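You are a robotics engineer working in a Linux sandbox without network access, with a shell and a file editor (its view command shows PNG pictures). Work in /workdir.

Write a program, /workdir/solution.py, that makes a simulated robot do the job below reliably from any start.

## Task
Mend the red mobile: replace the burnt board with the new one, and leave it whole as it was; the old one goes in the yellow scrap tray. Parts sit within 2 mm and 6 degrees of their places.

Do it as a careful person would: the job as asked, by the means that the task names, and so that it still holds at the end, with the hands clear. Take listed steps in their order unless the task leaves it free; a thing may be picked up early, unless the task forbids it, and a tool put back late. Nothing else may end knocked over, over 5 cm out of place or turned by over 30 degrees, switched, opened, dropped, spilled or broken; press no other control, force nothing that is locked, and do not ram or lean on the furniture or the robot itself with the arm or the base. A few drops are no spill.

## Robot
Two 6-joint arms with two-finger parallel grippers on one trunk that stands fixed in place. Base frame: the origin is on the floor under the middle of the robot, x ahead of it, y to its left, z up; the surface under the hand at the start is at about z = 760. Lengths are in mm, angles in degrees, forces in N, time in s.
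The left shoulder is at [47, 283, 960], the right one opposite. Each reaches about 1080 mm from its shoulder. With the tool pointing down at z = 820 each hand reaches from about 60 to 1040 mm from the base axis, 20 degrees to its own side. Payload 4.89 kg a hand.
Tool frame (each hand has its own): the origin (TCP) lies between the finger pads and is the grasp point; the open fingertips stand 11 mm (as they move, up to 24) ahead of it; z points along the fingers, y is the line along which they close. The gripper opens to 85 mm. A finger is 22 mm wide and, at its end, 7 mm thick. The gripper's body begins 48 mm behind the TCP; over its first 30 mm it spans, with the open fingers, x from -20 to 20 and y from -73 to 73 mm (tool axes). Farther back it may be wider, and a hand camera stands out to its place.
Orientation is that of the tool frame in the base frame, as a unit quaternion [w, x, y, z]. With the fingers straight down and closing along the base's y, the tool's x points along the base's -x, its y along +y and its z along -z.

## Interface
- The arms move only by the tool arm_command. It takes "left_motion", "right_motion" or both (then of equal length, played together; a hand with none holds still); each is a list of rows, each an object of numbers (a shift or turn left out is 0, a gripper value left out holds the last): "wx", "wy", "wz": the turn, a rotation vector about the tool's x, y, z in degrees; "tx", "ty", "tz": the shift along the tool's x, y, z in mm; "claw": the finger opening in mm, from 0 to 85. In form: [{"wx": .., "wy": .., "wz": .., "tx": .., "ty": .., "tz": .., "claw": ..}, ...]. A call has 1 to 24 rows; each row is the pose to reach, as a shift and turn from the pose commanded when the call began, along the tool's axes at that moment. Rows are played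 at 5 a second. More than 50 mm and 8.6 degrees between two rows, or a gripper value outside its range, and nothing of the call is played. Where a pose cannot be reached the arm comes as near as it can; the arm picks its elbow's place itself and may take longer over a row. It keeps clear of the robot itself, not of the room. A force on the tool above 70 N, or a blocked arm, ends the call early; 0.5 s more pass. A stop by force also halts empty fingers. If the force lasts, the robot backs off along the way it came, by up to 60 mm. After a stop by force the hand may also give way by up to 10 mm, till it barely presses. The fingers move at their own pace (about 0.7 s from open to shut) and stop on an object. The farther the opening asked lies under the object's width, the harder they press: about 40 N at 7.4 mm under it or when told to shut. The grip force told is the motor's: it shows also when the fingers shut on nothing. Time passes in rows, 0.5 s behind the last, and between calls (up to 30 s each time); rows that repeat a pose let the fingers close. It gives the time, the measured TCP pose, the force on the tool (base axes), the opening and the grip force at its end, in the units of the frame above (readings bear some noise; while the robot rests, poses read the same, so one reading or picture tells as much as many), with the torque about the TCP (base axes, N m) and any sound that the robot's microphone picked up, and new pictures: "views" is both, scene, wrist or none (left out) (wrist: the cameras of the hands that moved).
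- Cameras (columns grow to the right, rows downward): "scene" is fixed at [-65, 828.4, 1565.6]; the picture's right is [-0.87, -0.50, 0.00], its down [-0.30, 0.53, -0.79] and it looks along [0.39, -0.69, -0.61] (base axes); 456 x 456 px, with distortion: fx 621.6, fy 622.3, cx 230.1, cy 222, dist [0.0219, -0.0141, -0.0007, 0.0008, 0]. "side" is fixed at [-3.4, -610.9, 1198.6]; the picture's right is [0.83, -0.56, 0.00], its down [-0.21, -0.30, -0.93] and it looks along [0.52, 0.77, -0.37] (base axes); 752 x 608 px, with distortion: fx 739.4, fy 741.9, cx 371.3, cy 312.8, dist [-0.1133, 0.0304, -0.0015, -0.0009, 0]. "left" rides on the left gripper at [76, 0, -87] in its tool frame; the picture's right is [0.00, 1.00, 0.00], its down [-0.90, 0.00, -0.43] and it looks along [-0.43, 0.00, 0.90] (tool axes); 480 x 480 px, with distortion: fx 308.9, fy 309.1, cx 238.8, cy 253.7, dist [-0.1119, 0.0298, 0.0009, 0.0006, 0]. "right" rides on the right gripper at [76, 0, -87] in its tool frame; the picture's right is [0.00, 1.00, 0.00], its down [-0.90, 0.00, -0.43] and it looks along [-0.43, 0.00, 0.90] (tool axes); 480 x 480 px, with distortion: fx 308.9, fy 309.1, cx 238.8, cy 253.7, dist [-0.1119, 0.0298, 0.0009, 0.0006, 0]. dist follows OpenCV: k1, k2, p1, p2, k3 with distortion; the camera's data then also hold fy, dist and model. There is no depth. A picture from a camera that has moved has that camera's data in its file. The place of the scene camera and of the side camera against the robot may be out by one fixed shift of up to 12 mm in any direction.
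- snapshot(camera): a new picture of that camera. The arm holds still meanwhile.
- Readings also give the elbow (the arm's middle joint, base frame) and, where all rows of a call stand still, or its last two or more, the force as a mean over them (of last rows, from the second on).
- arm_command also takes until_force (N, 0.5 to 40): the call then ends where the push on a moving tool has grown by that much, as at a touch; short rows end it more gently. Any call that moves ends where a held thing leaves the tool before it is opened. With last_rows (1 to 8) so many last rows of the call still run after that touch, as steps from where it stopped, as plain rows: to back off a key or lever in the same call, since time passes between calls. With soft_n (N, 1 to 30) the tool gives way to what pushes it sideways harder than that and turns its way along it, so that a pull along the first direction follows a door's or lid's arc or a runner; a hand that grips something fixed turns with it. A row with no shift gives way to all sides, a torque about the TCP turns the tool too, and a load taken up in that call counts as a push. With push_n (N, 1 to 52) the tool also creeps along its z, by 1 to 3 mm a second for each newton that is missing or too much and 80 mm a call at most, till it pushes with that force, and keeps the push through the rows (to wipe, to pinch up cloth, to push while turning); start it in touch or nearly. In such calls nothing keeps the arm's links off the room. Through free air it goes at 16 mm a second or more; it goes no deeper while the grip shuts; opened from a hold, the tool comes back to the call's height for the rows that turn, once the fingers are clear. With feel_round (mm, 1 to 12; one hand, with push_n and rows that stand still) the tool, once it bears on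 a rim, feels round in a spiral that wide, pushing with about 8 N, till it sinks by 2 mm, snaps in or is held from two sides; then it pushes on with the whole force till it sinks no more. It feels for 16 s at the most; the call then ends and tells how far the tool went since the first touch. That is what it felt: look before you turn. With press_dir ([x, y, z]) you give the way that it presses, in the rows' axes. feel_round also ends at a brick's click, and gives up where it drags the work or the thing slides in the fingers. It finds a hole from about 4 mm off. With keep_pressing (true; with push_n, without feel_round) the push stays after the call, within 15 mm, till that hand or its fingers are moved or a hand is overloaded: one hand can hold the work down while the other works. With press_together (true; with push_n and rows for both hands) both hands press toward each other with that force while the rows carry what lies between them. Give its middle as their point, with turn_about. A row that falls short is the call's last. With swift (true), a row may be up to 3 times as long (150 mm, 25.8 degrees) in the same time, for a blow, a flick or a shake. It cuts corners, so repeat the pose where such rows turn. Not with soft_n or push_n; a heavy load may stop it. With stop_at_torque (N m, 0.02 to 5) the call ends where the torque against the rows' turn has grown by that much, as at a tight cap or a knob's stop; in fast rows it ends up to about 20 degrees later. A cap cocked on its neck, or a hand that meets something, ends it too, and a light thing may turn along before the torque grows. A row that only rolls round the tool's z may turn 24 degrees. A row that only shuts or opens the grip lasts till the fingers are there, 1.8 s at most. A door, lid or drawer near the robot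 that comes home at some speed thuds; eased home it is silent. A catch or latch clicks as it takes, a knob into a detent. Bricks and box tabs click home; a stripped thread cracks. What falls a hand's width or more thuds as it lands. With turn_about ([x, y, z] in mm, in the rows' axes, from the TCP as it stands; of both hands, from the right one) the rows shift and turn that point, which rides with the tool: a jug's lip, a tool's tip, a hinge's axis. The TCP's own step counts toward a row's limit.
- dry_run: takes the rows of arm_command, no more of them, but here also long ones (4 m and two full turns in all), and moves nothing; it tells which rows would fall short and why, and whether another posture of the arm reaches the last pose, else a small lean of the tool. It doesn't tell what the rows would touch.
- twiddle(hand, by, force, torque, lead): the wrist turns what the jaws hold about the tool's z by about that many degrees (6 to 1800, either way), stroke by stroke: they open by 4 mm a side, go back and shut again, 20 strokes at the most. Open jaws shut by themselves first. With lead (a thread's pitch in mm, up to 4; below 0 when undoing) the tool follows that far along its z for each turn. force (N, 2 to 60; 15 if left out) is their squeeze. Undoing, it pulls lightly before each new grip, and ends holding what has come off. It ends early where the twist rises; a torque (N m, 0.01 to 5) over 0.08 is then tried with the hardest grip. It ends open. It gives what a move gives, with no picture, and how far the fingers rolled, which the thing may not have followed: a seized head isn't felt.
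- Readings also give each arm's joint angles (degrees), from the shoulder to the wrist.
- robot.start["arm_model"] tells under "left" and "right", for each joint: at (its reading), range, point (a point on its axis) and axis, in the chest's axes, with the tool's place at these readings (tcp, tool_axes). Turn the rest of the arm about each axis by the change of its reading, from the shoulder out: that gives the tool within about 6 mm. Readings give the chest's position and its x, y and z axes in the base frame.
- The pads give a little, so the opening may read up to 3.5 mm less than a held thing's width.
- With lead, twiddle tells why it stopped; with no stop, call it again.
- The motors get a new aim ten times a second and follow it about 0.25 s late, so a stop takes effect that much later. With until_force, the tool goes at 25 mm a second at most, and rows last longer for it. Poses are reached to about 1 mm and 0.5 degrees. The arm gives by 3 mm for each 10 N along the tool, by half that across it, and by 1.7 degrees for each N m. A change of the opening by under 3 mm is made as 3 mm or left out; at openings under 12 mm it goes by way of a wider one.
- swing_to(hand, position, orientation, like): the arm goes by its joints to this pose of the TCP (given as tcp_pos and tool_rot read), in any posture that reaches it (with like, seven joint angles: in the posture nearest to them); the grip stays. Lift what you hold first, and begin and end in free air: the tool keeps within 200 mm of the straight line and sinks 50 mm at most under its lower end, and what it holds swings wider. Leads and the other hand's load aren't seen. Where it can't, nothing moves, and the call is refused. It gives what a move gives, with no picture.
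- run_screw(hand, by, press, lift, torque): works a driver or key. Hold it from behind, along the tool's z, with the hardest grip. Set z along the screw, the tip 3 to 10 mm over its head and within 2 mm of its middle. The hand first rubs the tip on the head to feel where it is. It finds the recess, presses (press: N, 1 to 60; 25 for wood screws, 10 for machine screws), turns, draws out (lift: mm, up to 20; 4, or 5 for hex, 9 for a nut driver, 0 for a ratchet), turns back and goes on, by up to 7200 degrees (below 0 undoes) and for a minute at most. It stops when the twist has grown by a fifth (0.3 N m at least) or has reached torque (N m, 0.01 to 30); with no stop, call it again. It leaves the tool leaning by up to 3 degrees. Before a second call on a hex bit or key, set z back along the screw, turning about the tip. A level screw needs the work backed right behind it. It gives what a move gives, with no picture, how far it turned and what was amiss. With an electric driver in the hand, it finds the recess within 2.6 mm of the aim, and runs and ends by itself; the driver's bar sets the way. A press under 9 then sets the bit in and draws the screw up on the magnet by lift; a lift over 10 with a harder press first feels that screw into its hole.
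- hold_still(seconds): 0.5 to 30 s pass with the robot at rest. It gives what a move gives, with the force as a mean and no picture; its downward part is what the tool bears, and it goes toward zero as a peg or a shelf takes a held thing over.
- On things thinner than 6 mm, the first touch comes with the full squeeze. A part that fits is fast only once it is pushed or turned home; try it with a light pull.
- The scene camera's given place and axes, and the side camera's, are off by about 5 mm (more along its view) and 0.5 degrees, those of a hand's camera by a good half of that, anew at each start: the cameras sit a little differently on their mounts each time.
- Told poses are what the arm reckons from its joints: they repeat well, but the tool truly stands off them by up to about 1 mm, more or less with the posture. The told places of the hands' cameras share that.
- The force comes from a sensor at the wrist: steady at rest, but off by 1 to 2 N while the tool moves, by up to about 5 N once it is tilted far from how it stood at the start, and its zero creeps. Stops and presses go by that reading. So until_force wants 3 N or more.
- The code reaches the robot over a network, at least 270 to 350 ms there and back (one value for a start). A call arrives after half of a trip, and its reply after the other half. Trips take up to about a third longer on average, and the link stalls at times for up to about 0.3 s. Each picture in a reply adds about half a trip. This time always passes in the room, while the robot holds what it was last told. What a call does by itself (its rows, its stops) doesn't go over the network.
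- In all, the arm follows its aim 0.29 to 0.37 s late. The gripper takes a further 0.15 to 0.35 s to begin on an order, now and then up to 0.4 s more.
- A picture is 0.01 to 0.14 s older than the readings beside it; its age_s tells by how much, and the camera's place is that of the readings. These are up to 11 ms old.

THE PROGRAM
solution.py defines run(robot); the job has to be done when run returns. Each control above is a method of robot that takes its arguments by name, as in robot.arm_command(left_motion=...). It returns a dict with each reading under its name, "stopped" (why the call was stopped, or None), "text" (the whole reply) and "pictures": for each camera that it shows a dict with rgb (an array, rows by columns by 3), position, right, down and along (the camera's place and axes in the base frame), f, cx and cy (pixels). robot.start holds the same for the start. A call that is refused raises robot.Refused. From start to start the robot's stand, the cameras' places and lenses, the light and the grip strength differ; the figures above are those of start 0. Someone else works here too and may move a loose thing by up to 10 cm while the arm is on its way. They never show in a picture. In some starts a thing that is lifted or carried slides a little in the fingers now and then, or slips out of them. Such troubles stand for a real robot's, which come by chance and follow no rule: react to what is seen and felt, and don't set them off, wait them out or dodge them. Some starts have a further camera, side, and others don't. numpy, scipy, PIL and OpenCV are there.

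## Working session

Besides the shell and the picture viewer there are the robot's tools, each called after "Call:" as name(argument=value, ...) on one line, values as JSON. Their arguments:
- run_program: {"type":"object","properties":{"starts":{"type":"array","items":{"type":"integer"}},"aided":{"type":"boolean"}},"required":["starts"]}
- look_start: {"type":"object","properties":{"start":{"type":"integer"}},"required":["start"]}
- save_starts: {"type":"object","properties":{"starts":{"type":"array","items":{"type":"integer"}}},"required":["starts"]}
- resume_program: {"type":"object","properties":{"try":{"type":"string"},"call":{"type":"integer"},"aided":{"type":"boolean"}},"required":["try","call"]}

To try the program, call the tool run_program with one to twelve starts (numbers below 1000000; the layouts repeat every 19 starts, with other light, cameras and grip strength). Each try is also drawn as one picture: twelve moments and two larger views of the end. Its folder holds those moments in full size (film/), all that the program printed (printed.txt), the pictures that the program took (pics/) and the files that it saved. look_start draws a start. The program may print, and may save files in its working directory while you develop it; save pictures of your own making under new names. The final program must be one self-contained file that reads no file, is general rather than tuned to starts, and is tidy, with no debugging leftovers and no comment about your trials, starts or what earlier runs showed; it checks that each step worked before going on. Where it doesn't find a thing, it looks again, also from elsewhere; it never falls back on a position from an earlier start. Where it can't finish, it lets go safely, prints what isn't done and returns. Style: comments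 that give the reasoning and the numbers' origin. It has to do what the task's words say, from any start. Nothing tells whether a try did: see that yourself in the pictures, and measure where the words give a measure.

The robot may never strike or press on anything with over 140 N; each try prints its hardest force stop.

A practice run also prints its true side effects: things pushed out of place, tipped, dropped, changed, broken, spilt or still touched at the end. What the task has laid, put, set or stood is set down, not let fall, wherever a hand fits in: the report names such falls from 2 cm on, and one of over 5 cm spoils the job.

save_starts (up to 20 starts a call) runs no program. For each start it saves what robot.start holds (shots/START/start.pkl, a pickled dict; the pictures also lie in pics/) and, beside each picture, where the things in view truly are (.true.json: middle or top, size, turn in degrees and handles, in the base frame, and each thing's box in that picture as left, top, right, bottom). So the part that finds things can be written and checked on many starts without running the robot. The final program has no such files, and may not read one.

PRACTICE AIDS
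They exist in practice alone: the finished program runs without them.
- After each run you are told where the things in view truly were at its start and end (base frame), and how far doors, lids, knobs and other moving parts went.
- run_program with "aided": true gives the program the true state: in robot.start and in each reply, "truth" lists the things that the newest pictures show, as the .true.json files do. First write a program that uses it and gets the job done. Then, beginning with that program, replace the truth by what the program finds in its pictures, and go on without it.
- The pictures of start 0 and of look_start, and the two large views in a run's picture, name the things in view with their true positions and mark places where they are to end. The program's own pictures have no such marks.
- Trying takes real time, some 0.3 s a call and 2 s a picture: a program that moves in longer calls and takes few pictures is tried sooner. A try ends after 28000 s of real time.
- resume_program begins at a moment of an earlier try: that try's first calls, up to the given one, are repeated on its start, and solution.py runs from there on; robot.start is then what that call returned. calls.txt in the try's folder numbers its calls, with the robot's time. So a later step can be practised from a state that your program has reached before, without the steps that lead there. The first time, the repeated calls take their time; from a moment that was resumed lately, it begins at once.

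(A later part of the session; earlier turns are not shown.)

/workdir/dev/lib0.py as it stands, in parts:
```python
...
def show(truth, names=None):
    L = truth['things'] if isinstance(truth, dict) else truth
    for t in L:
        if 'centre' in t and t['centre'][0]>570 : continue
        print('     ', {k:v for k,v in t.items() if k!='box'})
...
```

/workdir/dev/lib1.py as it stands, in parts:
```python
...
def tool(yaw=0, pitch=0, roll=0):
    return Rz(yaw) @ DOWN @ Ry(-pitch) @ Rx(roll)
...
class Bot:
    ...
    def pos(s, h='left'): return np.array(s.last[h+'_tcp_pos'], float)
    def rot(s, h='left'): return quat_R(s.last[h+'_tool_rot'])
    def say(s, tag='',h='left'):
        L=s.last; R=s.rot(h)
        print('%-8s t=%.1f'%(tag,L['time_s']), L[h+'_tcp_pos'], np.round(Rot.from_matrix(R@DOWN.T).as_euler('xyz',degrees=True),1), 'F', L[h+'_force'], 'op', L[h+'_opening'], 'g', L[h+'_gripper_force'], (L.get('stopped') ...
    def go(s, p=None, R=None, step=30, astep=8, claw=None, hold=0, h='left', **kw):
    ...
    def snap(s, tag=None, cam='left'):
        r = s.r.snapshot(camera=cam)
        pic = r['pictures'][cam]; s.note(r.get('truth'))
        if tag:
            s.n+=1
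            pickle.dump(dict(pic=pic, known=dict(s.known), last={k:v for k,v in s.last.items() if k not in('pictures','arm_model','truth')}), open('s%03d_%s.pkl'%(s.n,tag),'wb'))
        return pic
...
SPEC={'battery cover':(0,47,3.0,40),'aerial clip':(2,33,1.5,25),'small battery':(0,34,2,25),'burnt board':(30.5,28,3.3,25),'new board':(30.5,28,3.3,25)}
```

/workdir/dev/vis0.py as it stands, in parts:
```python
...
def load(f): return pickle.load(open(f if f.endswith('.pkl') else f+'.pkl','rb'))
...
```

Call:
resume_program(try="runs/009_start12", call=168, aided=true)

```text
start 12: the program ran to its end; ended at 424 s after 93 calls; force stops 0; side effects: kp battery is still touched; picture: runs/016_start12/film.png
truly, at the start (base frame, mm): new board middle [415.0, 165.0, 777.0], turned -90.0 degrees; keypad shell middle [405.0, -10.0, 787.0], turned -90.0 degrees; battery cover middle [405.0, -10.0, 792.0], turned -90.0 degrees; yellow scrap tray top [395.0, -215.0, 770.0], turned -90.0 degrees; leaflet middle [595.0, 30.0, 893.0], turned -90.0 degrees; suction cup middle [600.0, 290.0, 781.0], turned 90.0 degrees; scrap tray middle [395.0, -215.0, 775.0], turned -90.0 degrees; cleaning brush middle [762.0, -267.0, 772.0], turned 63.0 degrees; sim card middle [730.0, -405.0, 762.0], turned 92.0 degrees; precision screwdriver middle [736.0, -227.0, 770.0], turned 61.0 degrees; sim card middle [730.0, -426.0, 762.0], turned -177.0 degrees; volume key middle [713.0, -457.0, 763.0], turned 67.0 degrees; phone holder middle [405.0, -17.0, 775.0], turned -90.0 degrees; sim tray middle [737.0, -448.0, 765.0], turned 95.0 degrees; fingerprint sensor middle [761.0, -419.0, 763.0], turned 86.0 degrees; screwdriver swivel cap middle [766.0, -175.0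, 770.0], turned to -0.0 degrees (shut 0.0, open 360.0)
truly, at the end (base frame, mm): new board middle [405.0, -22.0, 790.0], turned -90.0 degrees; small battery middle [405.0, -30.0, 797.0], turned -90.0 degrees; keypad shell middle [405.0, -10.0, 787.0], turned -90.0 degrees; aerial clip middle [290.0, 35.0, 769.0], turned -90.0 degrees; battery cover middle [290.0, -60.0, 772.0], turned -90.0 degrees; burnt board middle [395.0, -215.0, 774.0], turned -90.0 degrees; yellow scrap tray top [395.0, -215.0, 770.0], turned -90.0 degrees; phone holder middle [405.0, -17.0, 775.0], turned -90.0 degrees; job board middle [355.0, -10.0, 766.0], turned -90.0 degrees; scrap tray middle [395.0, -215.0, 775.0], turned -90.0 degrees; leaflet middle [595.0, 30.0, 893.0], turned -90.0 degrees; picture frame middle [503.0, -676.0, 818.0], turned 90.0 degrees; suction cup middle [600.0, 290.0, 781.0], turned 90.0 degrees; inner frame middle [785.0, -108.0, 766.0], turned -1.0 degrees; precision screwdriver middle [736.0, -227.0, 770.0], turned 61.0 degrees; screwdriver swivel cap middle [766.0, -175.0, 770.0], turned to -0.0 degrees (shut 0.0, open 360.0)
truly, parts that move: screwdriver swivel cap turns from 0 (shut) to 360 (open) degrees: -0 at the start, -0 to -0 on the way, -0 at the end
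0, 893.0] -90.0 0 [760.0, 1025.0]
start    t=257.1 [405.4, -30.4, 818.8] [ -0.2  -0.1 -90. ] F [0.1, 0.1, 0.1] op 33.9 g 20.1  
small battery [405. -30.]
probe 0 0 0 meas [-0.2  0.3] 0.0 z 813.3 F [0.4, -0.1, 1.0] stopped 
probe 0.5 0 0 meas [0.8 0.3] 0.0 z 813.2 F [0.1, 0.0, 1.2] stopped 
probe -0.5 0 0 meas [-0.3  0.1] 0.0 z 813.8 F [0.4, 0.8, 0.8] stopped 
probe 1 0 0 meas [0.7 0.2] 0.0 z 813.2 F [-0.2, 0.1, 1.1] stopped 
probe -1 0 0 meas [-0.6  0.5] 0.0 z 814.8 F [0.1, 0.4, 1.5] stopped 
probe 1.5 0 0 meas [1.1 0.7] 0.0 z 813.9 F [-0.7, 1.5, 0.2] stopped 
probe -1.5 0 0 meas [-1.4  0.1] 0.0 z 814.9 F [0.1, -0.4, 1.6] stopped 
probe 2 0 0 meas [2.4 0. ] 0.0 z 814.8 F [0.6, -0.1, 1.4] stopped 
probe -2 0 0 meas [-1.5  0.2] 0.0 z 814.9 F [0.0, 0.4, 1.1] stopped 
probe 3 0 0 meas [3.1 0.2] 0.0 z 815.0 F [-0.1, 1.1, 1.2] stopped 
probe -3 0 0 meas [-3.   0.5] 0.0 z 814.7 F [0.2, 0.9, 1.6] stopped 
       truth small battery [401.0, -30.0, 797.0] -90.0 0 [794.0, 799.0]
       truth burnt board [395.0, -215.0, 774.0] -90.0 0 [770.0, 777.0]
probe 0 0.5 0 meas [-0.1  1. ] 0.0 z 813.9 F [-0.3, 1.6, 0.1] stopped 
probe 0 -0.5 0 meas [-0.3  0. ] 0.0 z 813.7 F [0.2, 0.6, 0.6] stopped 
probe 0 1 0 meas [0.1 0.8] 0.0 z 813.2 F [-0.7, 0.7, 0.6] stopped 
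probe 0 -1 0 meas [-0.2 -0.3] 0.0 z 813.7 F [-0.1, 0.3, -0.4] stopped 
probe 0 1.5 0 meas [-0.5  2.1] 0.0 z 816.6 F [1.1, 0.3, 0.9] stopped 
probe 0 -1.5 0 meas [ 0.1 -0.7] 0.0 z 814.4 F [0.2, 1.1, 0.6] stopped 
probe 0 2 0 meas [0.5 2. ] 0.0 z 816.8 F [0.1, 0.6, 0.8] stopped 
probe 0 -2 0 meas [ 0.1 -1.4] 0.0 z 814.7 F [-0.2, 0.4, 0.9] stopped 
probe 0 3 0 meas [0.  3.6] 0.0 z 816.7 F [0.3, 0.1, 1.2] stopped 
probe 0 -3 0 meas [ 0.1 -2.8] 0.0 z 814.7 F [0.1, 0.9, 1.3] stopped 
       truth small battery [405.0, -33.0, 797.0] -90.0 0 [794.0, 800.0]
probe 0 0 1 meas [0.1 0.4] 1.0 z 813.0 F [0.1, 1.0, 0.1] stopped 
probe 0 0 -1 meas [0.2 0.3] -1.0 z 812.9 F [0.7, 0.1, 0.2] stopped 
probe 0 0 2 meas [0.  0.6] 1.8 z 814.2 F [0.8, 0.5, 0.8] stopped 
probe 0 0 -2 meas [-0.1  0.6] -1.9 z 814.1 F [1.2, 0.0, 0.1] stopped 
probe 0 0 3 meas [0.1 0.5] 3.0 z 814.5 F [0.5, 0.3, 0.4] stopped 
probe 0 0 -3 meas [0.  0.6] -2.9 z 814.2 F [0.7, 0.8, 0.8] stopped 
probe 0 0 5 meas [-0.4  0.6] 4.9 z 814.9 F [1.0, 0.8, 0.8] stopped 
probe 0 0 -5 meas [-0.3  0.7] -4.8 z 814.7 F [-0.1, 0.2, 1.9] stopped 
probe 0 0 0 meas [0.1 0.1] -0.3 z 813.3 F [0.0, 0.6, 1.5] stopped 
       truth small battery [405.0, -30.0, 797.0] -90.0 0 [794.0, 800.0]
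```

Call:
resume_program(try="runs/009_start12", call=196, aided=true)

```text
start 12: the program ran to its end; ended at 459 s after 93 calls; force stops 0; side effects: kp aerial is still touched; picture: runs/017_start12/film.png
truly, at the start (base frame, mm): new board middle [415.0, 165.0, 777.0], turned -90.0 degrees; keypad shell middle [405.0, -10.0, 787.0], turned -90.0 degrees; battery cover middle [405.0, -10.0, 792.0], turned -90.0 degrees; yellow scrap tray top [395.0, -215.0, 770.0], turned -90.0 degrees; leaflet middle [595.0, 30.0, 893.0], turned -90.0 degrees; suction cup middle [600.0, 290.0, 781.0], turned 90.0 degrees; scrap tray middle [395.0, -215.0, 775.0], turned -90.0 degrees; cleaning brush middle [762.0, -267.0, 772.0], turned 63.0 degrees; sim card middle [730.0, -405.0, 762.0], turned 92.0 degrees; precision screwdriver middle [736.0, -227.0, 770.0], turned 61.0 degrees; sim card middle [730.0, -426.0, 762.0], turned -177.0 degrees; volume key middle [713.0, -457.0, 763.0], turned 67.0 degrees; phone holder middle [405.0, -17.0, 775.0], turned -90.0 degrees; sim tray middle [737.0, -448.0, 765.0], turned 95.0 degrees; fingerprint sensor middle [761.0, -419.0, 763.0], turned 86.0 degrees; screwdriver swivel cap middle [766.0, -175.0, 770.0], turned to -0.0 degrees (shut 0.0, open 360.0)
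truly, at the end (base frame, mm): new board middle [405.0, -22.0, 790.0], turned -90.0 degrees; small battery middle [405.0, -30.0, 791.0], turned -90.0 degrees; keypad shell middle [405.0, -10.0, 787.0], turned -90.0 degrees; aerial clip middle [404.0, 8.0, 801.0], turned -90.0 degrees; battery cover middle [290.0, -60.0, 772.0], turned -90.0 degrees; burnt board middle [395.0, -215.0, 774.0], turned -90.0 degrees; yellow scrap tray top [395.0, -215.0, 770.0], turned -90.0 degrees; phone holder middle [405.0, -17.0, 775.0], turned -90.0 degrees; job board middle [355.0, -10.0, 766.0], turned -90.0 degrees; leaflet middle [595.0, 30.0, 893.0], turned -90.0 degrees; scrap tray middle [395.0, -215.0, 775.0], turned -90.0 degrees; picture frame middle [503.0, -676.0, 818.0], turned 90.0 degrees; suction cup middle [600.0, 290.0, 781.0], turned 90.0 degrees; inner frame middle [785.0, -108.0, 766.0], turned -1.0 degrees; back cover middle [789.0, -105.0, 761.0], turned 1.0 degrees; screwdriver swivel cap middle [766.0, -175.0, 770.0], turned to -0.0 degrees (shut 0.0, open 360.0)
truly, parts that move: screwdriver swivel cap turns from 0 (shut) to 360 (open) degrees: -0 at the start, -0 to -0 on the way, -0 at the end
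.0]
start    t=300.0 [405.8, 10.1, 820.7] [  0.   -0.2 -90.2] F [0.3, 0.7, 0.3] op 33.1 g 18.1  
aerial clip [405.  10.]
probe 0 0 0 meas [ 0.2 -0.5] -0.2 z 817.4 F [0.5, 0.9, 1.6] stopped 
probe 0.5 0 0 meas [-0.1 -0.2] -0.2 z 817.5 F [-0.3, 1.3, 1.2] stopped 
probe -0.5 0 0 meas [-0.4 -0.2] -0.2 z 817.4 F [0.4, 0.8, 0.7] stopped 
probe 1 0 0 meas [0.6 0. ] -0.2 z 816.1 F [-1.5, 1.2, 0.0] stopped 
probe -1 0 0 meas [-1.2 -0.4] -0.2 z 817.5 F [-0.2, 0.5, 1.2] stopped 
probe 1.5 0 0 meas [0.7 0.1] -0.2 z 814.6 F [-1.0, 1.5, 0.4] stopped 
probe -1.5 0 0 meas [-1.4 -0.3] -0.2 z 817.5 F [-0.2, 0.9, 1.1] stopped 
probe 2 0 0 meas [0.9 0.2] -0.2 z 815.6 F [-3.1, 1.2, 0.6] stopped 
probe -2 0 0 meas [-2.  -0.1] -0.2 z 817.4 F [0.5, 0.6, 1.4] stopped 
probe 3 0 0 meas [ 2.6 -0.1] -0.2 z 816.2 F [0.2, 0.3, 1.2] stopped 
probe -3 0 0 meas [-3.5 -0.2] -0.2 z 817.3 F [-0.1, -0.6, 0.6] stopped 
       truth aerial clip [401.0, 8.0, 801.0] -90.0 3 [797.0, 805.0]
       truth burnt board [395.0, -215.0, 774.0] -90.0 0 [770.0, 777.0]
probe 0 0.5 0 meas [-0.3  0.7] -0.2 z 817.6 F [0.5, -0.2, 1.0] stopped 
probe 0 -0.5 0 meas [-0.6 -0.6] -0.2 z 817.5 F [-0.5, 1.4, 1.4] stopped 
probe 0 1 0 meas [-0.3  0.7] -0.2 z 817.3 F [0.1, -0.1, 1.5] stopped 
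probe 0 -1 0 meas [-0.4 -1.1] -0.2 z 817.3 F [0.2, 0.4, 1.2] stopped 
probe 0 1.5 0 meas [0.  1.4] -0.2 z 817.5 F [0.1, 0.4, 2.3] stopped 
probe 0 -1.5 0 meas [-0.4 -1.7] -0.2 z 817.7 F [-0.3, 1.0, 1.0] stopped 
probe 0 2 0 meas [-0.1  1.9] -0.2 z 817.6 F [0.7, 0.8, 2.4] stopped 
probe 0 -2 0 meas [-0.4 -1.9] -0.2 z 817.5 F [-0.5, 0.5, 1.0] stopped 
probe 0 3 0 meas [-0.8  2.8] -0.2 z 817.5 F [0.2, 1.2, 1.6] stopped 
probe 0 -3 0 meas [-0.5 -3.6] -0.2 z 817.5 F [0.3, 0.6, 1.1] stopped 
       truth aerial clip [404.0, 5.0, 801.0] -90.0 3 [797.0, 805.0]
probe 0 0 1 meas [-0.4  0. ] 0.9 z 817.5 F [-0.3, 0.5, 1.6] stopped 
probe 0 0 -1 meas [-0.4  0.2] -1.2 z 817.3 F [0.6, -0.2, 1.0] stopped 
probe 0 0 2 meas [-0.2  0. ] 1.9 z 817.2 F [0.0, 0.3, 0.9] stopped 
probe 0 0 -2 meas [-0.5  0.1] -1.8 z 817.3 F [-0.1, 0.1, 0.6] stopped 
probe 0 0 3 meas [-0.3  0.1] 3.0 z 817.6 F [0.2, 0.7, 1.5] stopped 
probe 0 0 -3 meas [-0.4  0.1] -2.9 z 817.4 F [0.1, 0.4, 0.5] stopped 
probe 0 0 5 meas [-0.3  0. ] 4.9 z 817.3 F [0.2, 0.0, 1.1] stopped 
probe 0 0 -5 meas [-0.4  0.1] -4.9 z 817.5 F [0.1, 0.9, 0.9] stopped 
probe 0 0 0 meas [-0.4  0.2] -0.2 z 817.5 F [0.4, 0.7, 1.3] stopped 
       truth aerial clip [404.0, 8.0, 801.0] -90.0 3 [797.0, 805.0]
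```

Call:
resume_program(try="runs/009_start12", call=233, aided=true)

```text
start 12: the program ran to its end; ended at 525 s after 93 calls; force stops 0; side effects: kp cover is still touched; picture: runs/018_start12/film.png
truly, at the start (base frame, mm): new board middle [415.0, 165.0, 777.0], turned -90.0 degrees; keypad shell middle [405.0, -10.0, 787.0], turned -90.0 degrees; battery cover middle [405.0, -10.0, 792.0], turned -90.0 degrees; yellow scrap tray top [395.0, -215.0, 770.0], turned -90.0 degrees; leaflet middle [595.0, 30.0, 893.0], turned -90.0 degrees; suction cup middle [600.0, 290.0, 781.0], turned 90.0 degrees; scrap tray middle [395.0, -215.0, 775.0], turned -90.0 degrees; cleaning brush middle [762.0, -267.0, 772.0], turned 63.0 degrees; sim card middle [730.0, -405.0, 762.0], turned 92.0 degrees; precision screwdriver middle [736.0, -227.0, 770.0], turned 61.0 degrees; sim card middle [730.0, -426.0, 762.0], turned -177.0 degrees; volume key middle [713.0, -457.0, 763.0], turned 67.0 degrees; phone holder middle [405.0, -17.0, 775.0], turned -90.0 degrees; sim tray middle [737.0, -448.0, 765.0], turned 95.0 degrees; fingerprint sensor middle [761.0, -419.0, 763.0], turned 86.0 degrees; screwdriver swivel cap middle [766.0, -175.0, 770.0], turned to -0.0 degrees (shut 0.0, open 360.0)
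truly, at the end (base frame, mm): keypad shell middle [405.0, -10.0, 787.0], turned -90.0 degrees; battery cover middle [405.0, -10.0, 799.0], turned -90.0 degrees; burnt board middle [395.0, -215.0, 774.0], turned -90.0 degrees; yellow scrap tray top [395.0, -215.0, 770.0], turned -90.0 degrees; phone holder middle [405.0, -17.0, 775.0], turned -90.0 degrees; job board middle [355.0, -10.0, 766.0], turned -90.0 degrees; leaflet middle [595.0, 30.0, 893.0], turned -90.0 degrees; scrap tray middle [395.0, -215.0, 775.0], turned -90.0 degrees; picture frame middle [503.0, -676.0, 818.0], turned 90.0 degrees; suction cup middle [600.0, 290.0, 781.0], turned 90.0 degrees; inner frame middle [785.0, -108.0, 766.0], turned -1.0 degrees; precision screwdriver middle [736.0, -227.0, 770.0], turned 61.0 degrees; back cover middle [789.0, -105.0, 761.0], turned 1.0 degrees; screwdriver swivel cap middle [766.0, -175.0, 770.0], turned to -0.0 degrees (shut 0.0, open 360.0); cleaning brush middle [762.0, -267.0, 772.0], turned 63.0 degrees
truly, parts that move: screwdriver swivel cap turns from 0 (shut) to 360 (open) degrees: -0 at the start, -0 to -0 on the way, -0 at the end
t [595.0, 30.0, 893.0] -90.0 0 [760.0, 1025.0]
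       truth scrap tray [395.0, -215.0, 775.0] -90.0 0 [766.0, 784.0]
start    t=356.6 [405.3, -10.1, 817.0] [  0.   -0.2 -90. ] F [-0.5, 0.0, 0.1] op 46.7 g 29.8  
battery cover [405. -10.]
probe 0 0 0 meas [0.2 0.2] 0.0 z 811.6 F [0.0, 0.0, 1.2] stopped 
probe 0.5 0 0 meas [0.1 0.3] 0.0 z 811.5 F [0.3, 0.7, 0.5] stopped 
probe -0.5 0 0 meas [0.1 0.4] 0.0 z 811.3 F [0.5, 0.6, 1.3] stopped 
probe 1 0 0 meas [0.6 0.4] 0.0 z 811.4 F [0.2, 0.7, 0.9] stopped 
probe -1 0 0 meas [-0.4  0.3] 0.0 z 811.2 F [1.6, 0.7, -0.7] stopped 
probe 1.5 0 0 meas [1. 0.] 0.0 z 812.4 F [-1.8, 1.3, 0.8] stopped 
probe -1.5 0 0 meas [-0.1  0.3] 0.0 z 811.4 F [1.7, 1.0, 0.0] stopped 
probe 2 0 0 meas [1.3 0.4] 0.0 z 812.3 F [-2.7, 0.9, 0.7] stopped 
probe -2 0 0 meas [-0.2  0.3] -0.0 z 813.2 F [2.4, 1.5, 0.1] stopped 
probe 3 0 0 meas [ 3.5 -0.2] 0.0 z 812.3 F [0.2, 0.7, 0.5] stopped 
probe -3 0 0 meas [-2.4 -0.1] 0.0 z 812.0 F [0.1, 0.4, 1.1] stopped 
       truth battery cover [402.0, -10.0, 799.0] -90.0 0 [793.0, 805.0]
probe 0 0.5 0 meas [0.5 0.8] 0.0 z 811.4 F [-0.2, 0.3, 0.7] stopped 
probe 0 -0.5 0 meas [0.2 0.1] 0.0 z 811.4 F [-0.1, 0.9, 0.1] stopped 
probe 0 1 0 meas [0.3 0.9] 0.0 z 811.2 F [-0.2, 0.3, 0.1] stopped 
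probe 0 -1 0 meas [0.3 0.2] 0.0 z 812.7 F [-0.2, 1.4, 0.7] stopped 
probe 0 1.5 0 meas [0.1 1.1] 0.0 z 813.2 F [-0.1, -0.1, 0.2] stopped 
probe 0 -1.5 0 meas [ 0.4 -0.4] 0.0 z 811.5 F [-1.5, 4.3, 1.1] stopped 
probe 0 2 0 meas [0.2 0.9] 0.0 z 813.3 F [-0.2, -0.3, 0.0] stopped 
probe 0 -2 0 meas [ 0.3 -1.9] 0.0 z 812.0 F [-0.4, 0.3, 1.0] stopped 
probe 0 3 0 meas [0.6 2.9] 0.0 z 812.1 F [0.0, 1.5, 0.4] stopped 
probe 0 -3 0 meas [ 0.4 -2.5] 0.0 z 811.9 F [0.1, 1.0, 0.9] stopped 
       truth battery cover [405.0, -13.0, 799.0] -90.0 0 [794.0, 805.0]
probe 0 0 1 meas [0.2 0.3] 1.1 z 811.4 F [0.1, 0.2, 0.9] stopped 
probe 0 0 -1 meas [0.4 0.4] -1.0 z 811.5 F [0.6, -0.2, 0.7] stopped 
probe 0 0 2 meas [0.2 0.1] 1.8 z 812.1 F [0.8, 0.9, 0.0] stopped 
probe 0 0 -2 meas [0.2 0. ] -1.9 z 812.1 F [0.5, 1.2, 0.4] stopped 
probe 0 0 3 meas [0.4 0.1] 2.8 z 812.3 F [-0.6, 0.3, 1.4] stopped 
probe 0 0 -3 meas [0.1 0.2] -3.0 z 812.1 F [1.1, 0.2, 0.8] stopped 
probe 0 0 5 meas [0.2 0.2] 4.9 z 812.1 F [-0.1, 0.0, 0.1] stopped 
probe 0 0 -5 meas [0.3 0. ] -4.8 z 812.1 F [0.2, 1.0, 0.9] stopped 
probe 0 0 0 meas [0.2 0.1] -0.2 z 811.3 F [0.4, 0.4, 0.5] stopped 
       truth battery cover [405.0, -10.0, 799.0] -90.0 0 [793.0, 805.0]
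```

```bash
cd /workdir; cat > dev/show.py <<'E'
import sys,cv2,pickle,numpy as np,glob
# show.py out cols scale x0,y0,x1,y1 files(pkl globs)
out=sys.argv[1]; cols=int(sys.argv[2]); sc=float(sys.argv[3]); crop=[int(v) for v in sys.argv[4].split(',')]
fs=[f for g in sys.argv[5:] for f in sorted(glob.glob(g))]
ims=[]
for f in fs:
    im=pickle.load(open(f,'rb'))['pic']['rgb'][:,:,::-1][crop[1]:crop[3],crop[0]:crop[2]]
    im=cv2.resize(im,None,fx=sc,fy=sc,interpolation=cv2.INTER_CUBIC if sc>=1 else cv2.INTER_AREA)
    cv2.putText(im,'/'.join(f.split('/')[-2:]),(4,14),0,0.45,(0,255,255),1)
    ims.append(im)
while len(ims)%cols: ims.append(ims[0]*0)
cv2.imwrite(out,np.vstack([np.hstack(ims[r:r+cols]) for r in range(0,len(ims),cols)]))
E
ls runs/009_start2 | grep pkl | tr '\n' ' '; python3 dev/show.py z.png 4 1.25 90,60,390,480 'runs/009_start2/*hover_new*' 'runs/009_start2/s06*hover_sma*' 'runs/009_start2/s07*hover_aer*' 'runs/009_start2/s08*hover_bat*' 'runs/009_start12/*hover_new*' 'runs/009_start12/s06*hover_sma*' 'runs/009_start12/s07*hover_aer*' 'runs/009_start12/s08*hover_bat*'
```

```text
s001_over.pkl s002_closed.pkl s003_closed.pkl s004_closed.pkl s005_closed.pkl s006_closed.pkl s007_closed.pkl s008_closed.pkl s009_above_batver.pkl s010_pre_batver.pkl s011_held_batver.pkl s012_carried_batver.pkl s013_hover_batver.pkl s014_left_batver.pkl s015_open.pkl s016_open.pkl s017_open.pkl s018_open.pkl s019_open.pkl s020_above_aerlip.pkl s021_pre_aerlip.pkl s022_held_aerlip.pkl s023_carried_aerlip.pkl s024_hover_aerlip.pkl s025_left_aerlip.pkl s026_above_smaery.pkl s027_pre_smaery.pkl s028_held_smaery.pkl s029_carried_smaery.pkl s030_hover_smaery.pkl s031_left_smaery.pkl s032_burnt.pkl s033_burnt.pkl s034_burnt.pkl s035_over.pkl s036_above_burard.pkl s037_pre_burard.pkl s038_held_burard.pkl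 s039_carried_burard.pkl s040_hover_burard.pkl s041_left_burard.pkl s042_empty.pkl s043_empty.pkl s044_empty.pkl s045_empty.pkl s046_empty.pkl s047_newb.pkl s048_newb.pkl s049_newb.pkl s050_newb.pkl s051_newb.pkl s052_above_neward.pkl s053_pre_neward.pkl s054_held_neward.pkl s055_carried_neward.pkl s056_hover_neward.pkl s057_left_neward.pkl s058_batt.pkl s059_batt.pkl s060_batt.pkl s061_batt.pkl s062_batt.pkl s063_above_smaery.pkl s064_pre_smaery.pkl s065_held_smaery.pkl s066_carried_smaery.pkl s067_hover_smaery.pkl s068_left_smaery.pkl s069_clip.pkl s070_clip.pkl s071_clip.pkl s072_clip.pkl s073_clip.pkl s074_above_aerlip.pkl s075_pre_aerlip.pkl s076_held_aerlip.pkl s077_carried_aerlip.pkl s078_hover_aerlip.pkl s079_pressed_aerlip.pkl s080_left_aerlip.pkl s081_cover.pkl s082_cover.pkl s083_cover.pkl s084_cover.pkl s085_cover.pkl s086_above_batver.pkl s087_pre_batver.pkl s088_held_batver.pkl s089_carried_batver.pkl s090_hover_batver.pkl s091_pressed_batver.pkl s092_left_batver.pkl s093_end.pkl s094_end.pkl s095_end.pkl 
```

View /workdir/z.png

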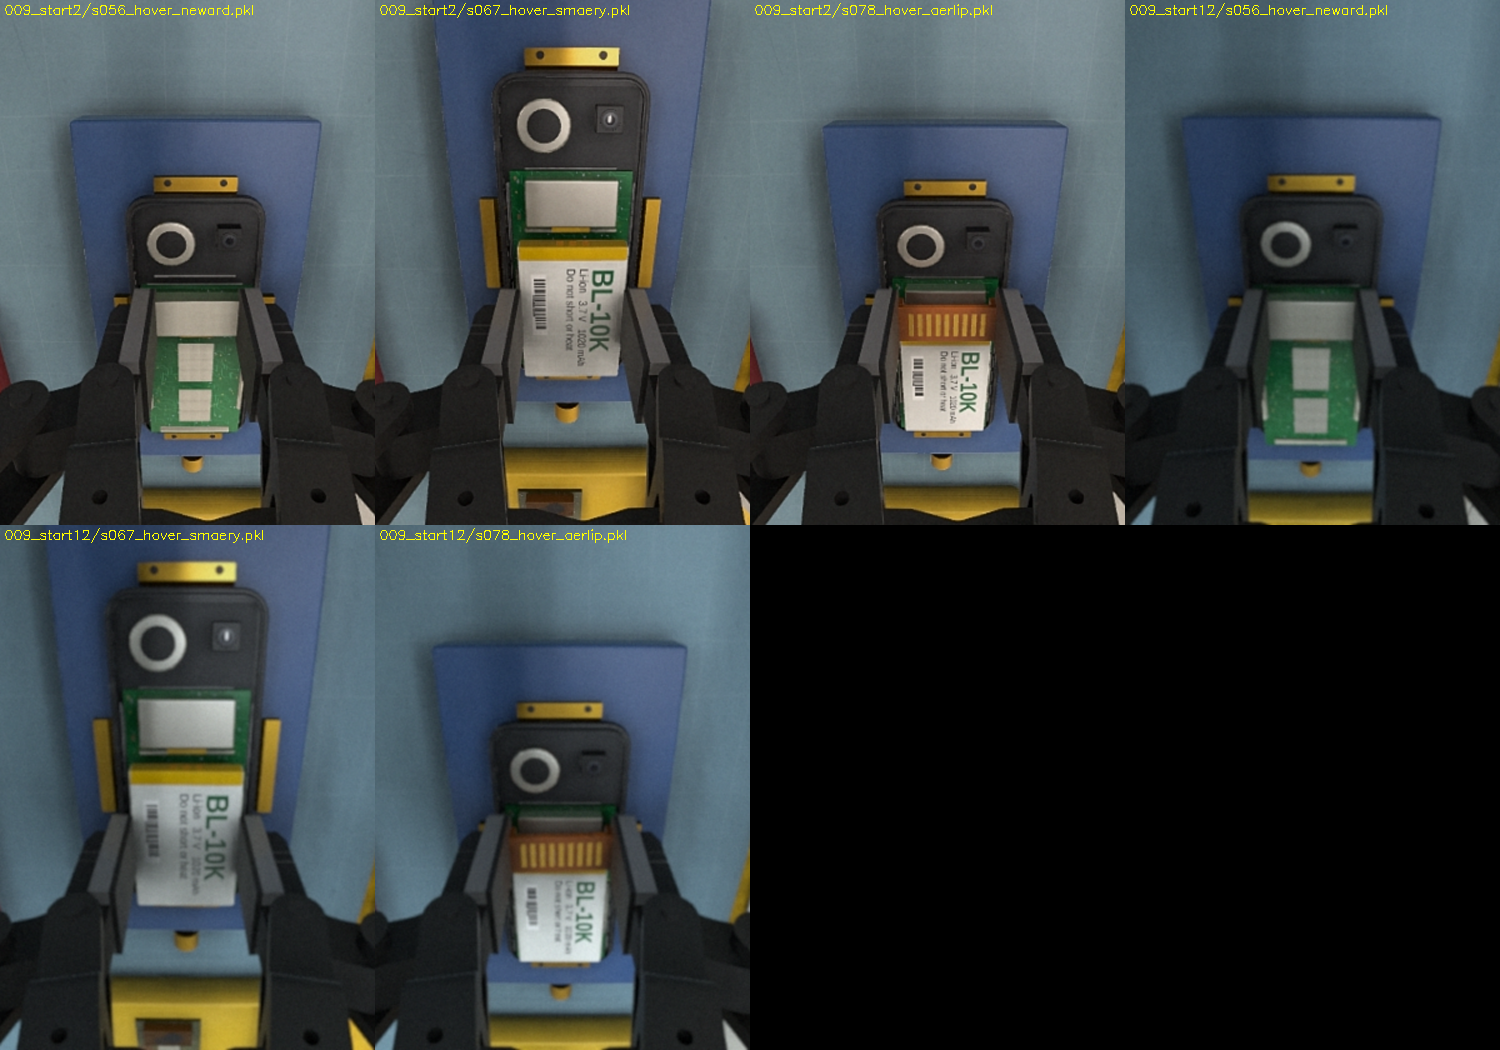

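```bash
cd /workdir; python3 dev/show.py z.png 3 2.6 140,120,340,400 'runs/009_start2/s042*' 'runs/009_start2/s043*' 'runs/009_start2/s044*' 'runs/009_start2/s047*' 'runs/009_start2/s048*' 'runs/009_start2/s049*'
```

```text
(no output)
```

View /workdir/z.png

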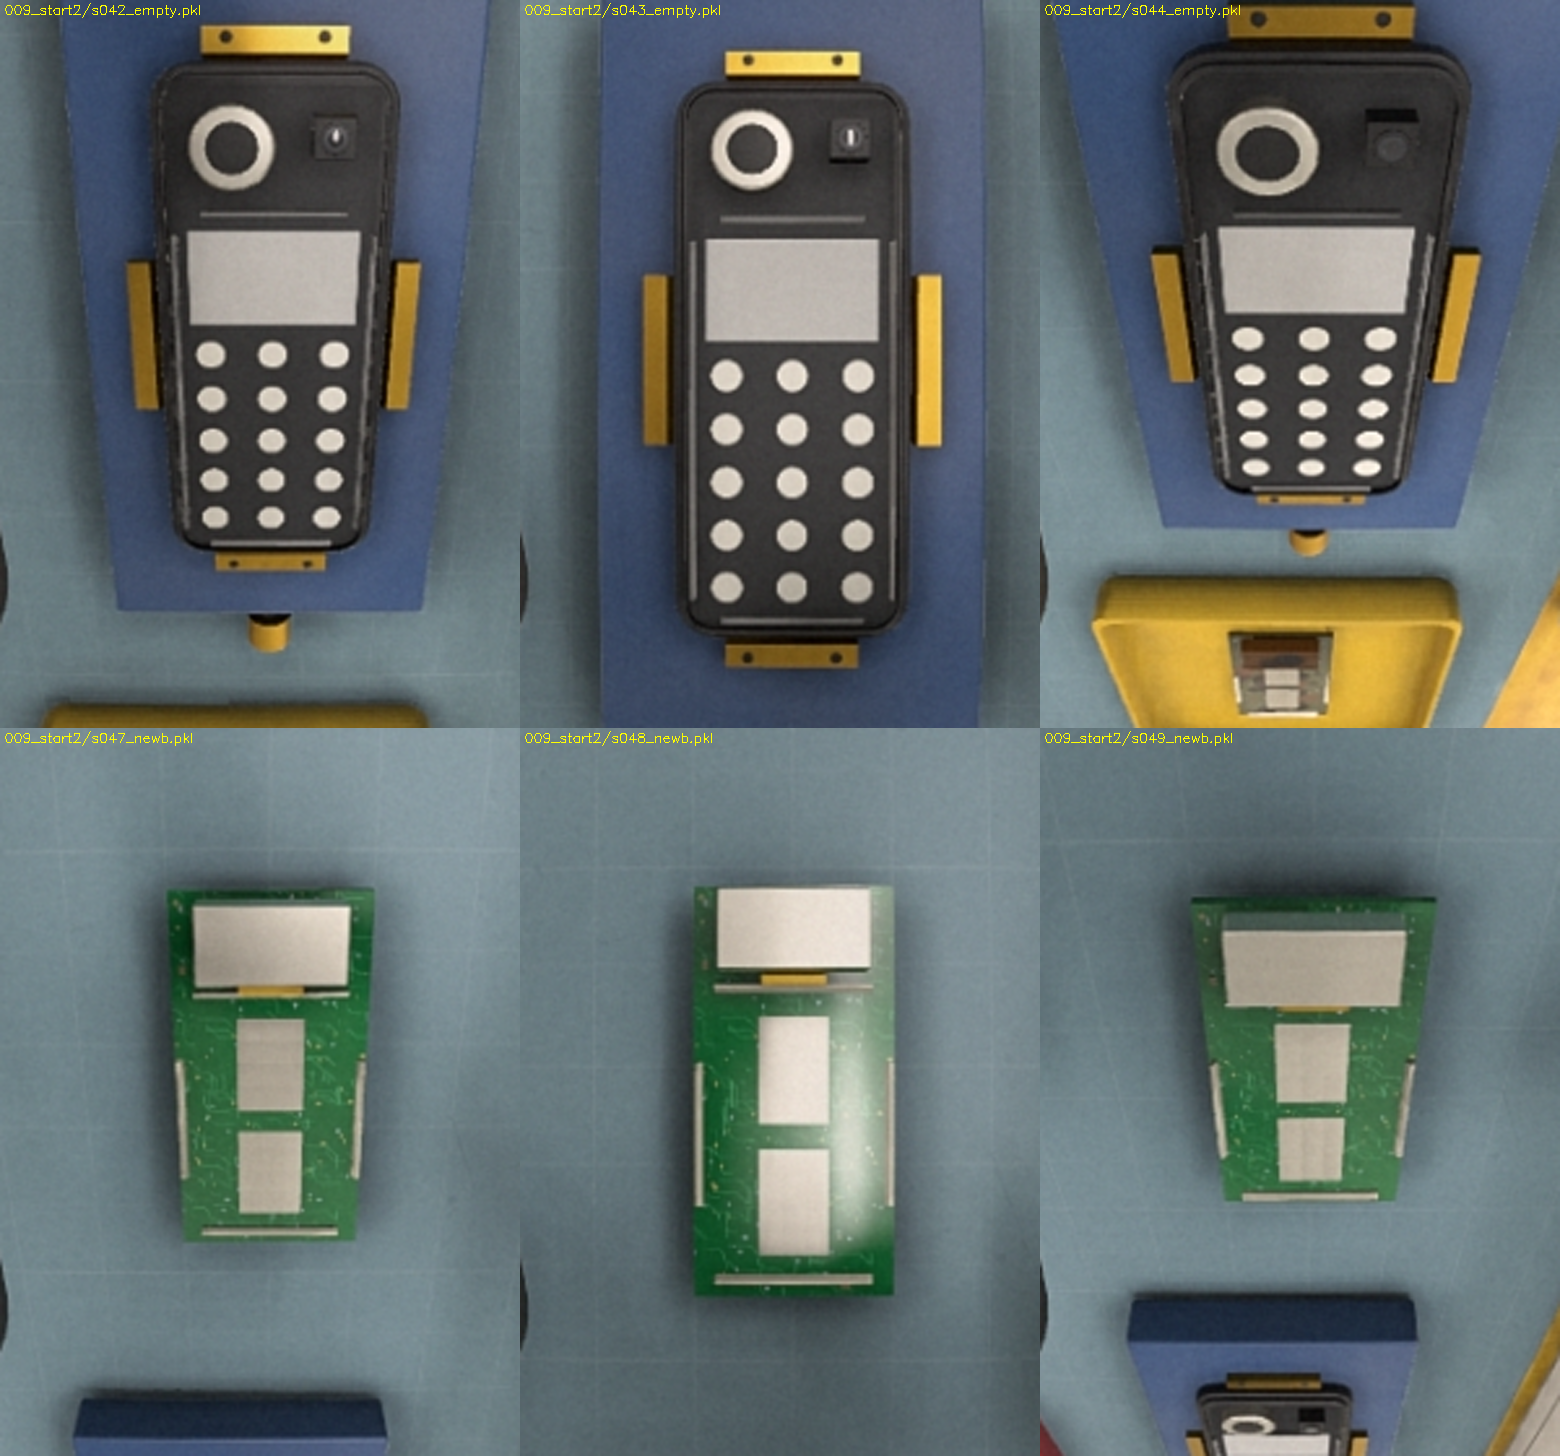

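```bash
cd /workdir; python3 dev/show.py z.png 6 1.6 160,130,320,380 'runs/009_start2/s05[89]*' 'runs/009_start2/s060*' 'runs/009_start2/s069*' 'runs/009_start2/s07[01]*' 'runs/009_start2/s08[123]*' 'runs/009_start2/s01[567]*' 'runs/009_start2/s03[234]*' 'runs/009_start2/s00[234]*'
```

```text
(no output)
```

View /workdir/z.png

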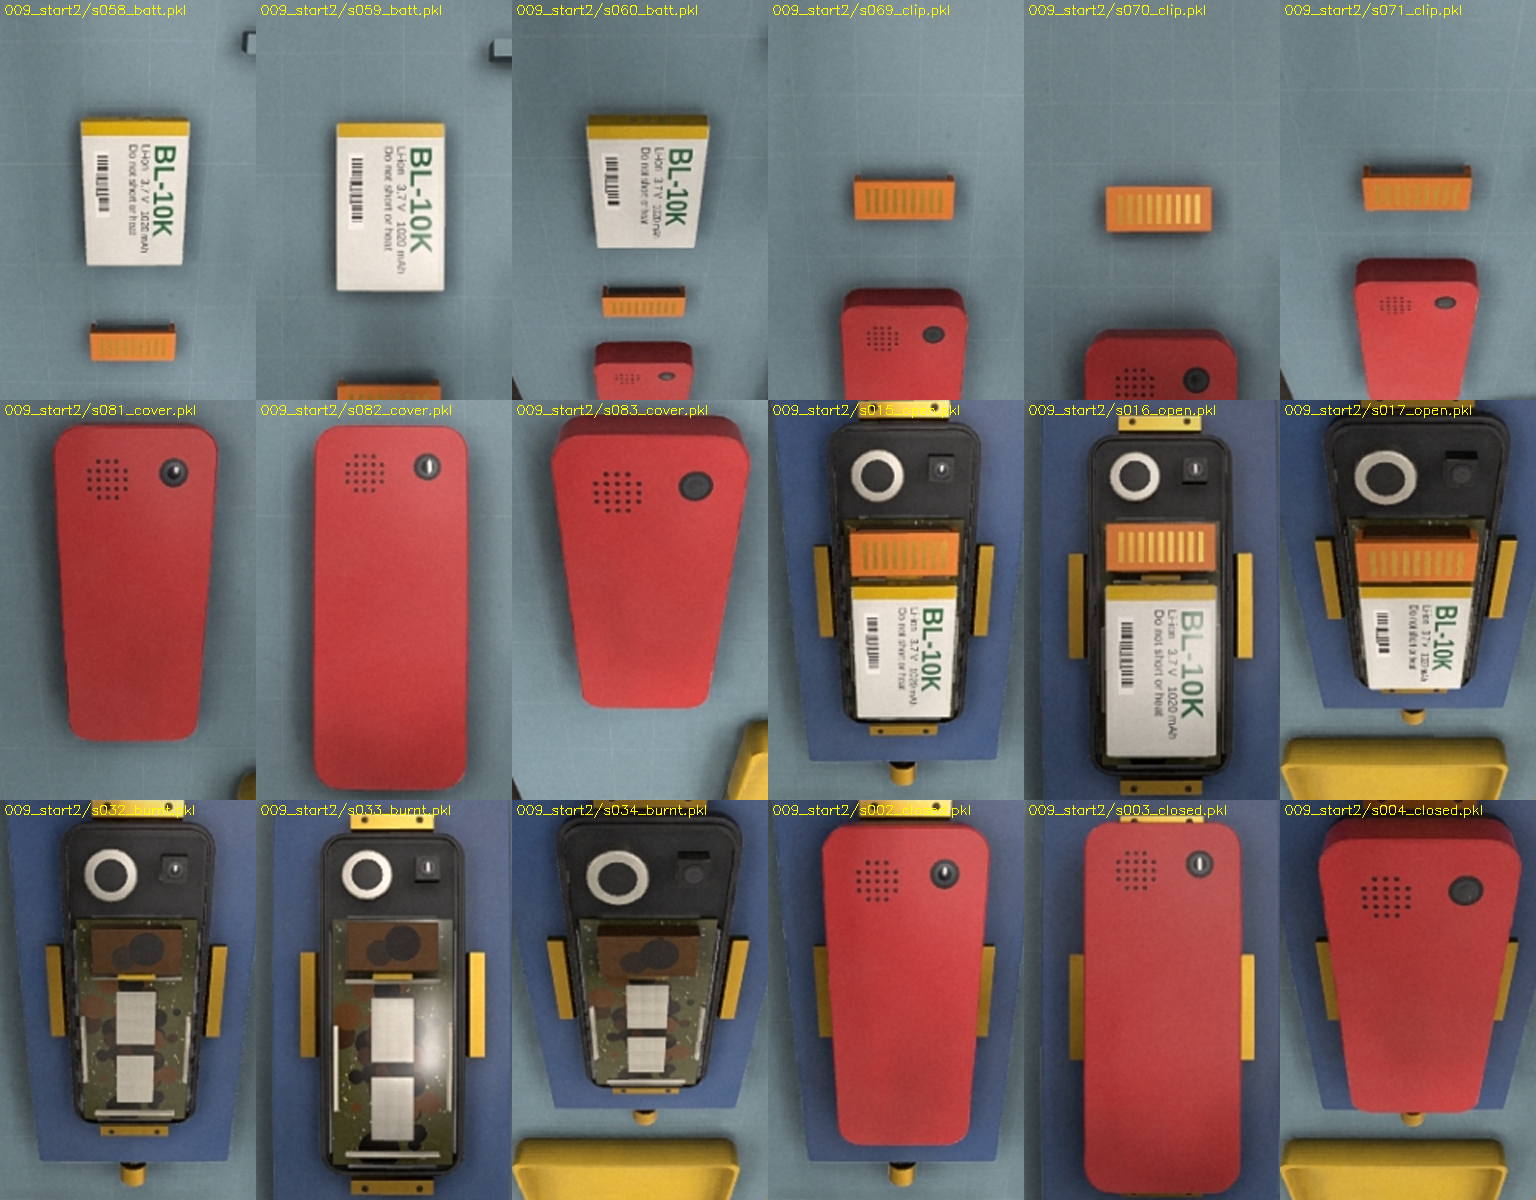

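```bash
cd /workdir/dev; cat > e10.py <<'E'
import re
def run(robot):
    b = Bot(robot); b.say('start')
    z=b.pos()[2]
    name={47:'battery cover',28:'new board',34:'small battery',33:'aerial clip'}[int(round(b.last['left_opening']))]
    g=np.array([405,-10+{'battery cover':0,'new board':-12,'small battery':-20,'aerial clip':18}[name]+SPEC[name][0]],float)
    R=tool(-90)
    b.C['left']=[b.pos(),R]
    zh=z+0.5; zl=z-9
    def sync(): b.C['left']=[b.pos(),b.rot()]
    for mode in ('dither','feel'):
      for dx,dy in [(1.3,-1.3),(-1.3,1.5),(0,-1.3),(-1.3,0.3)]:
        b.go([*(g+[dx,dy]),zh],R,hold=1)
        b.go([*(g+[dx,dy]),zl],R,step=0.8,until_force=3); b.say('touch')
        if mode=='feel':
            b.last=robot.arm_command(left_motion=[{}]*2,push_n=8,feel_round=3)
            print('   ',b.last['text'][:330].replace('\n',' | '))
        else:
            rows=[]
            for k in range(22):
                r=0.6+1.6*min(1,k/14); a=k*math.pi/3.5
                rows.append(dict(tx=r*math.cos(a),ty=r*math.sin(a)))
            rows+=[{},{}]
            b.last=robot.arm_command(left_motion=rows,push_n=4,soft_n=2)
        b.say(mode); sync()
        b.snap()
        b.go([*b.pos()[:2],zh]); b.say('up')
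E
cat lib1.py e10.py > ../solution.py
```

```text
(no output)
```

Call:
resume_program(try="runs/009_start12", call=168, aided=true)

```text
start 12: the program ran to its end; ended at 384 s after 40 calls; force stops 0; side effects: kp battery is still touched; picture: runs/019_start12/film.png
truly, at the start (base frame, mm): new board middle [415.0, 165.0, 777.0], turned -90.0 degrees; keypad shell middle [405.0, -10.0, 787.0], turned -90.0 degrees; battery cover middle [405.0, -10.0, 792.0], turned -90.0 degrees; yellow scrap tray top [395.0, -215.0, 770.0], turned -90.0 degrees; leaflet middle [595.0, 30.0, 893.0], turned -90.0 degrees; suction cup middle [600.0, 290.0, 781.0], turned 90.0 degrees; scrap tray middle [395.0, -215.0, 775.0], turned -90.0 degrees; cleaning brush middle [762.0, -267.0, 772.0], turned 63.0 degrees; sim card middle [730.0, -405.0, 762.0], turned 92.0 degrees; precision screwdriver middle [736.0, -227.0, 770.0], turned 61.0 degrees; sim card middle [730.0, -426.0, 762.0], turned -177.0 degrees; volume key middle [713.0, -457.0, 763.0], turned 67.0 degrees; phone holder middle [405.0, -17.0, 775.0], turned -90.0 degrees; sim tray middle [737.0, -448.0, 765.0], turned 95.0 degrees; fingerprint sensor middle [761.0, -419.0, 763.0], turned 86.0 degrees; screwdriver swivel cap middle [766.0, -175.0, 770.0], turned to -0.0 degrees (shut 0.0, open 360.0)
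truly, at the end (base frame, mm): new board middle [404.0, -21.0, 790.0], turned -90.0 degrees; small battery middle [404.0, -29.0, 798.0], turned -91.0 degrees; keypad shell middle [403.0, -9.0, 787.0], turned -90.0 degrees; aerial clip middle [290.0, 35.0, 769.0], turned -90.0 degrees; battery cover middle [290.0, -60.0, 772.0], turned -90.0 degrees; burnt board middle [394.0, -215.0, 774.0], turned -90.0 degrees; yellow scrap tray top [395.0, -215.0, 770.0], turned -90.0 degrees; phone holder middle [403.0, -17.0, 775.0], turned -90.0 degrees; job board middle [355.0, -10.0, 766.0], turned -90.0 degrees; scrap tray middle [395.0, -215.0, 775.0], turned -90.0 degrees; leaflet middle [595.0, 30.0, 893.0], turned -90.0 degrees; picture frame middle [503.0, -676.0, 818.0], turned 90.0 degrees; suction cup middle [600.0, 290.0, 781.0], turned 90.0 degrees; inner frame middle [785.0, -108.0, 766.0], turned -1.0 degrees; precision screwdriver middle [736.0, -227.0, 770.0], turned 61.0 degrees; screwdriver swivel cap middle [766.0, -175.0, 770.0], turned to -0.0 degrees (shut 0.0, open 360.0)
truly, parts that move: screwdriver swivel cap turns from 0 (shut) to 360 (open) degrees: -0 at the start, -0 to -0 on the way, -0 at the end
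nce the first touch': [-4.7, 0.4, 0.0]}
       truth small battery [397.0, -27.0, 793.0] -90.0 1 [790.0, 796.0]
up       t=342.5 [396.9, -27.0, 818.8] [  0.1   0.2 -89.7] F [-0.2, 1.3, -0.3] op 33.9 g 20.7  
touch    t=347.0 [405.0, -31.3, 813.8] [  0.2   0.2 -90.1] F [0.9, 0.8, 1.6] op 33.9 g 20.9 stopped in row 11 (left hand): the force on the tool changed by as much as was asked; the commanded pose now l 
    time_s: 364.6 | left_tcp_pos: [403.5, -29.3, 812.6] | left_tool_rot: [0.001, 0.703, 0.711, 0.001] | left_force: [3.5, -0.8, 4.1] | left_mean force: [-0.02, 0.4, 7.28] | left_ft_torque: [-0.13, -0.1, -0.08] | left_opening: 33.9 | left_gripper_force: 20.0 | left_joint angles: [38.9, 25.6, 0.0, 111.7, 137.4, 90.0, -50.4] | left_elbow: [199.1, 299.0,
feel     t=364.6 [403.5, -29.3, 812.6] [  0.2  -0.  -89.4] F [3.5, -0.8, 4.1] op 33.9 g 20.0  {'the left tool went since the first touch': [-1.3, 2.3, -0.5]}
       truth new board [403.0, -21.0, 790.0] -90.0 0 [786.0, 794.0]
       truth small battery [403.0, -29.0, 792.0] -89.0 2 [788.0, 795.0]
       truth keypad shell [404.0, -9.0, 787.0] -90.0 0 [782.0, 791.0]
       truth phone holder [404.0, -17.0, 775.0] -90.0 0 [766.0, 785.0]
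up       t=366.4 [401.7, -27.8, 816.9] [  0.    0.  -88.7] F [0.3, 1.1, -0.4] op 33.9 g 20.4  
touch    t=370.3 [401.7, -28.5, 813.8] [  0.    0.  -89.2] F [0.3, 0.4, 0.4] op 33.9 g 20.5 stopped in row 8 (left hand): the force on the tool changed by as much as was asked; the commanded pose now li 
    time_s: 382.5 | left_tcp_pos: [404.3, -29.0, 813.0] | left_tool_rot: [-0.002, 0.711, 0.703, -0.004] | left_force: [-1.6, 0.1, 1.1] | left_mean force: [0.59, -0.2, 7.91] | left_ft_torque: [-0.06, -0.08, 0.0] | left_opening: 33.9 | left_gripper_force: 20.5 | left_joint angles: [38.6, 25.7, 0.0, 111.5, 136.8, 89.5, -52.1] | left_elbow: [200.1, 300.0
feel     t=382.5 [404.3, -29.0, 813.0] [ -0.5  -0.2 -90.6] F [-1.6, 0.1, 1.1] op 33.9 g 20.5 stopped in row 2 (left hand): it sank and bears again, or is held from two sides; the commanded pose is now th {'the left tool went since the first touch': [2.3, -0.4, -0.8]}
       truth new board [404.0, -21.0, 790.0] -90.0 0 [786.0, 794.0]
       truth small battery [404.0, -29.0, 792.0] -91.0 2 [788.0, 796.0]
       truth keypad shell [403.0, -9.0, 787.0] -90.0 0 [782.0, 791.0]
       truth phone holder [403.0, -17.0, 775.0] -90.0 0 [766.0, 785.0]
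up       t=384.3 [404.3, -29.0, 818.9] [ -0.5  -0.2 -90.8] F [0.2, 0.6, -0.8] op 33.9 g 20.3
```

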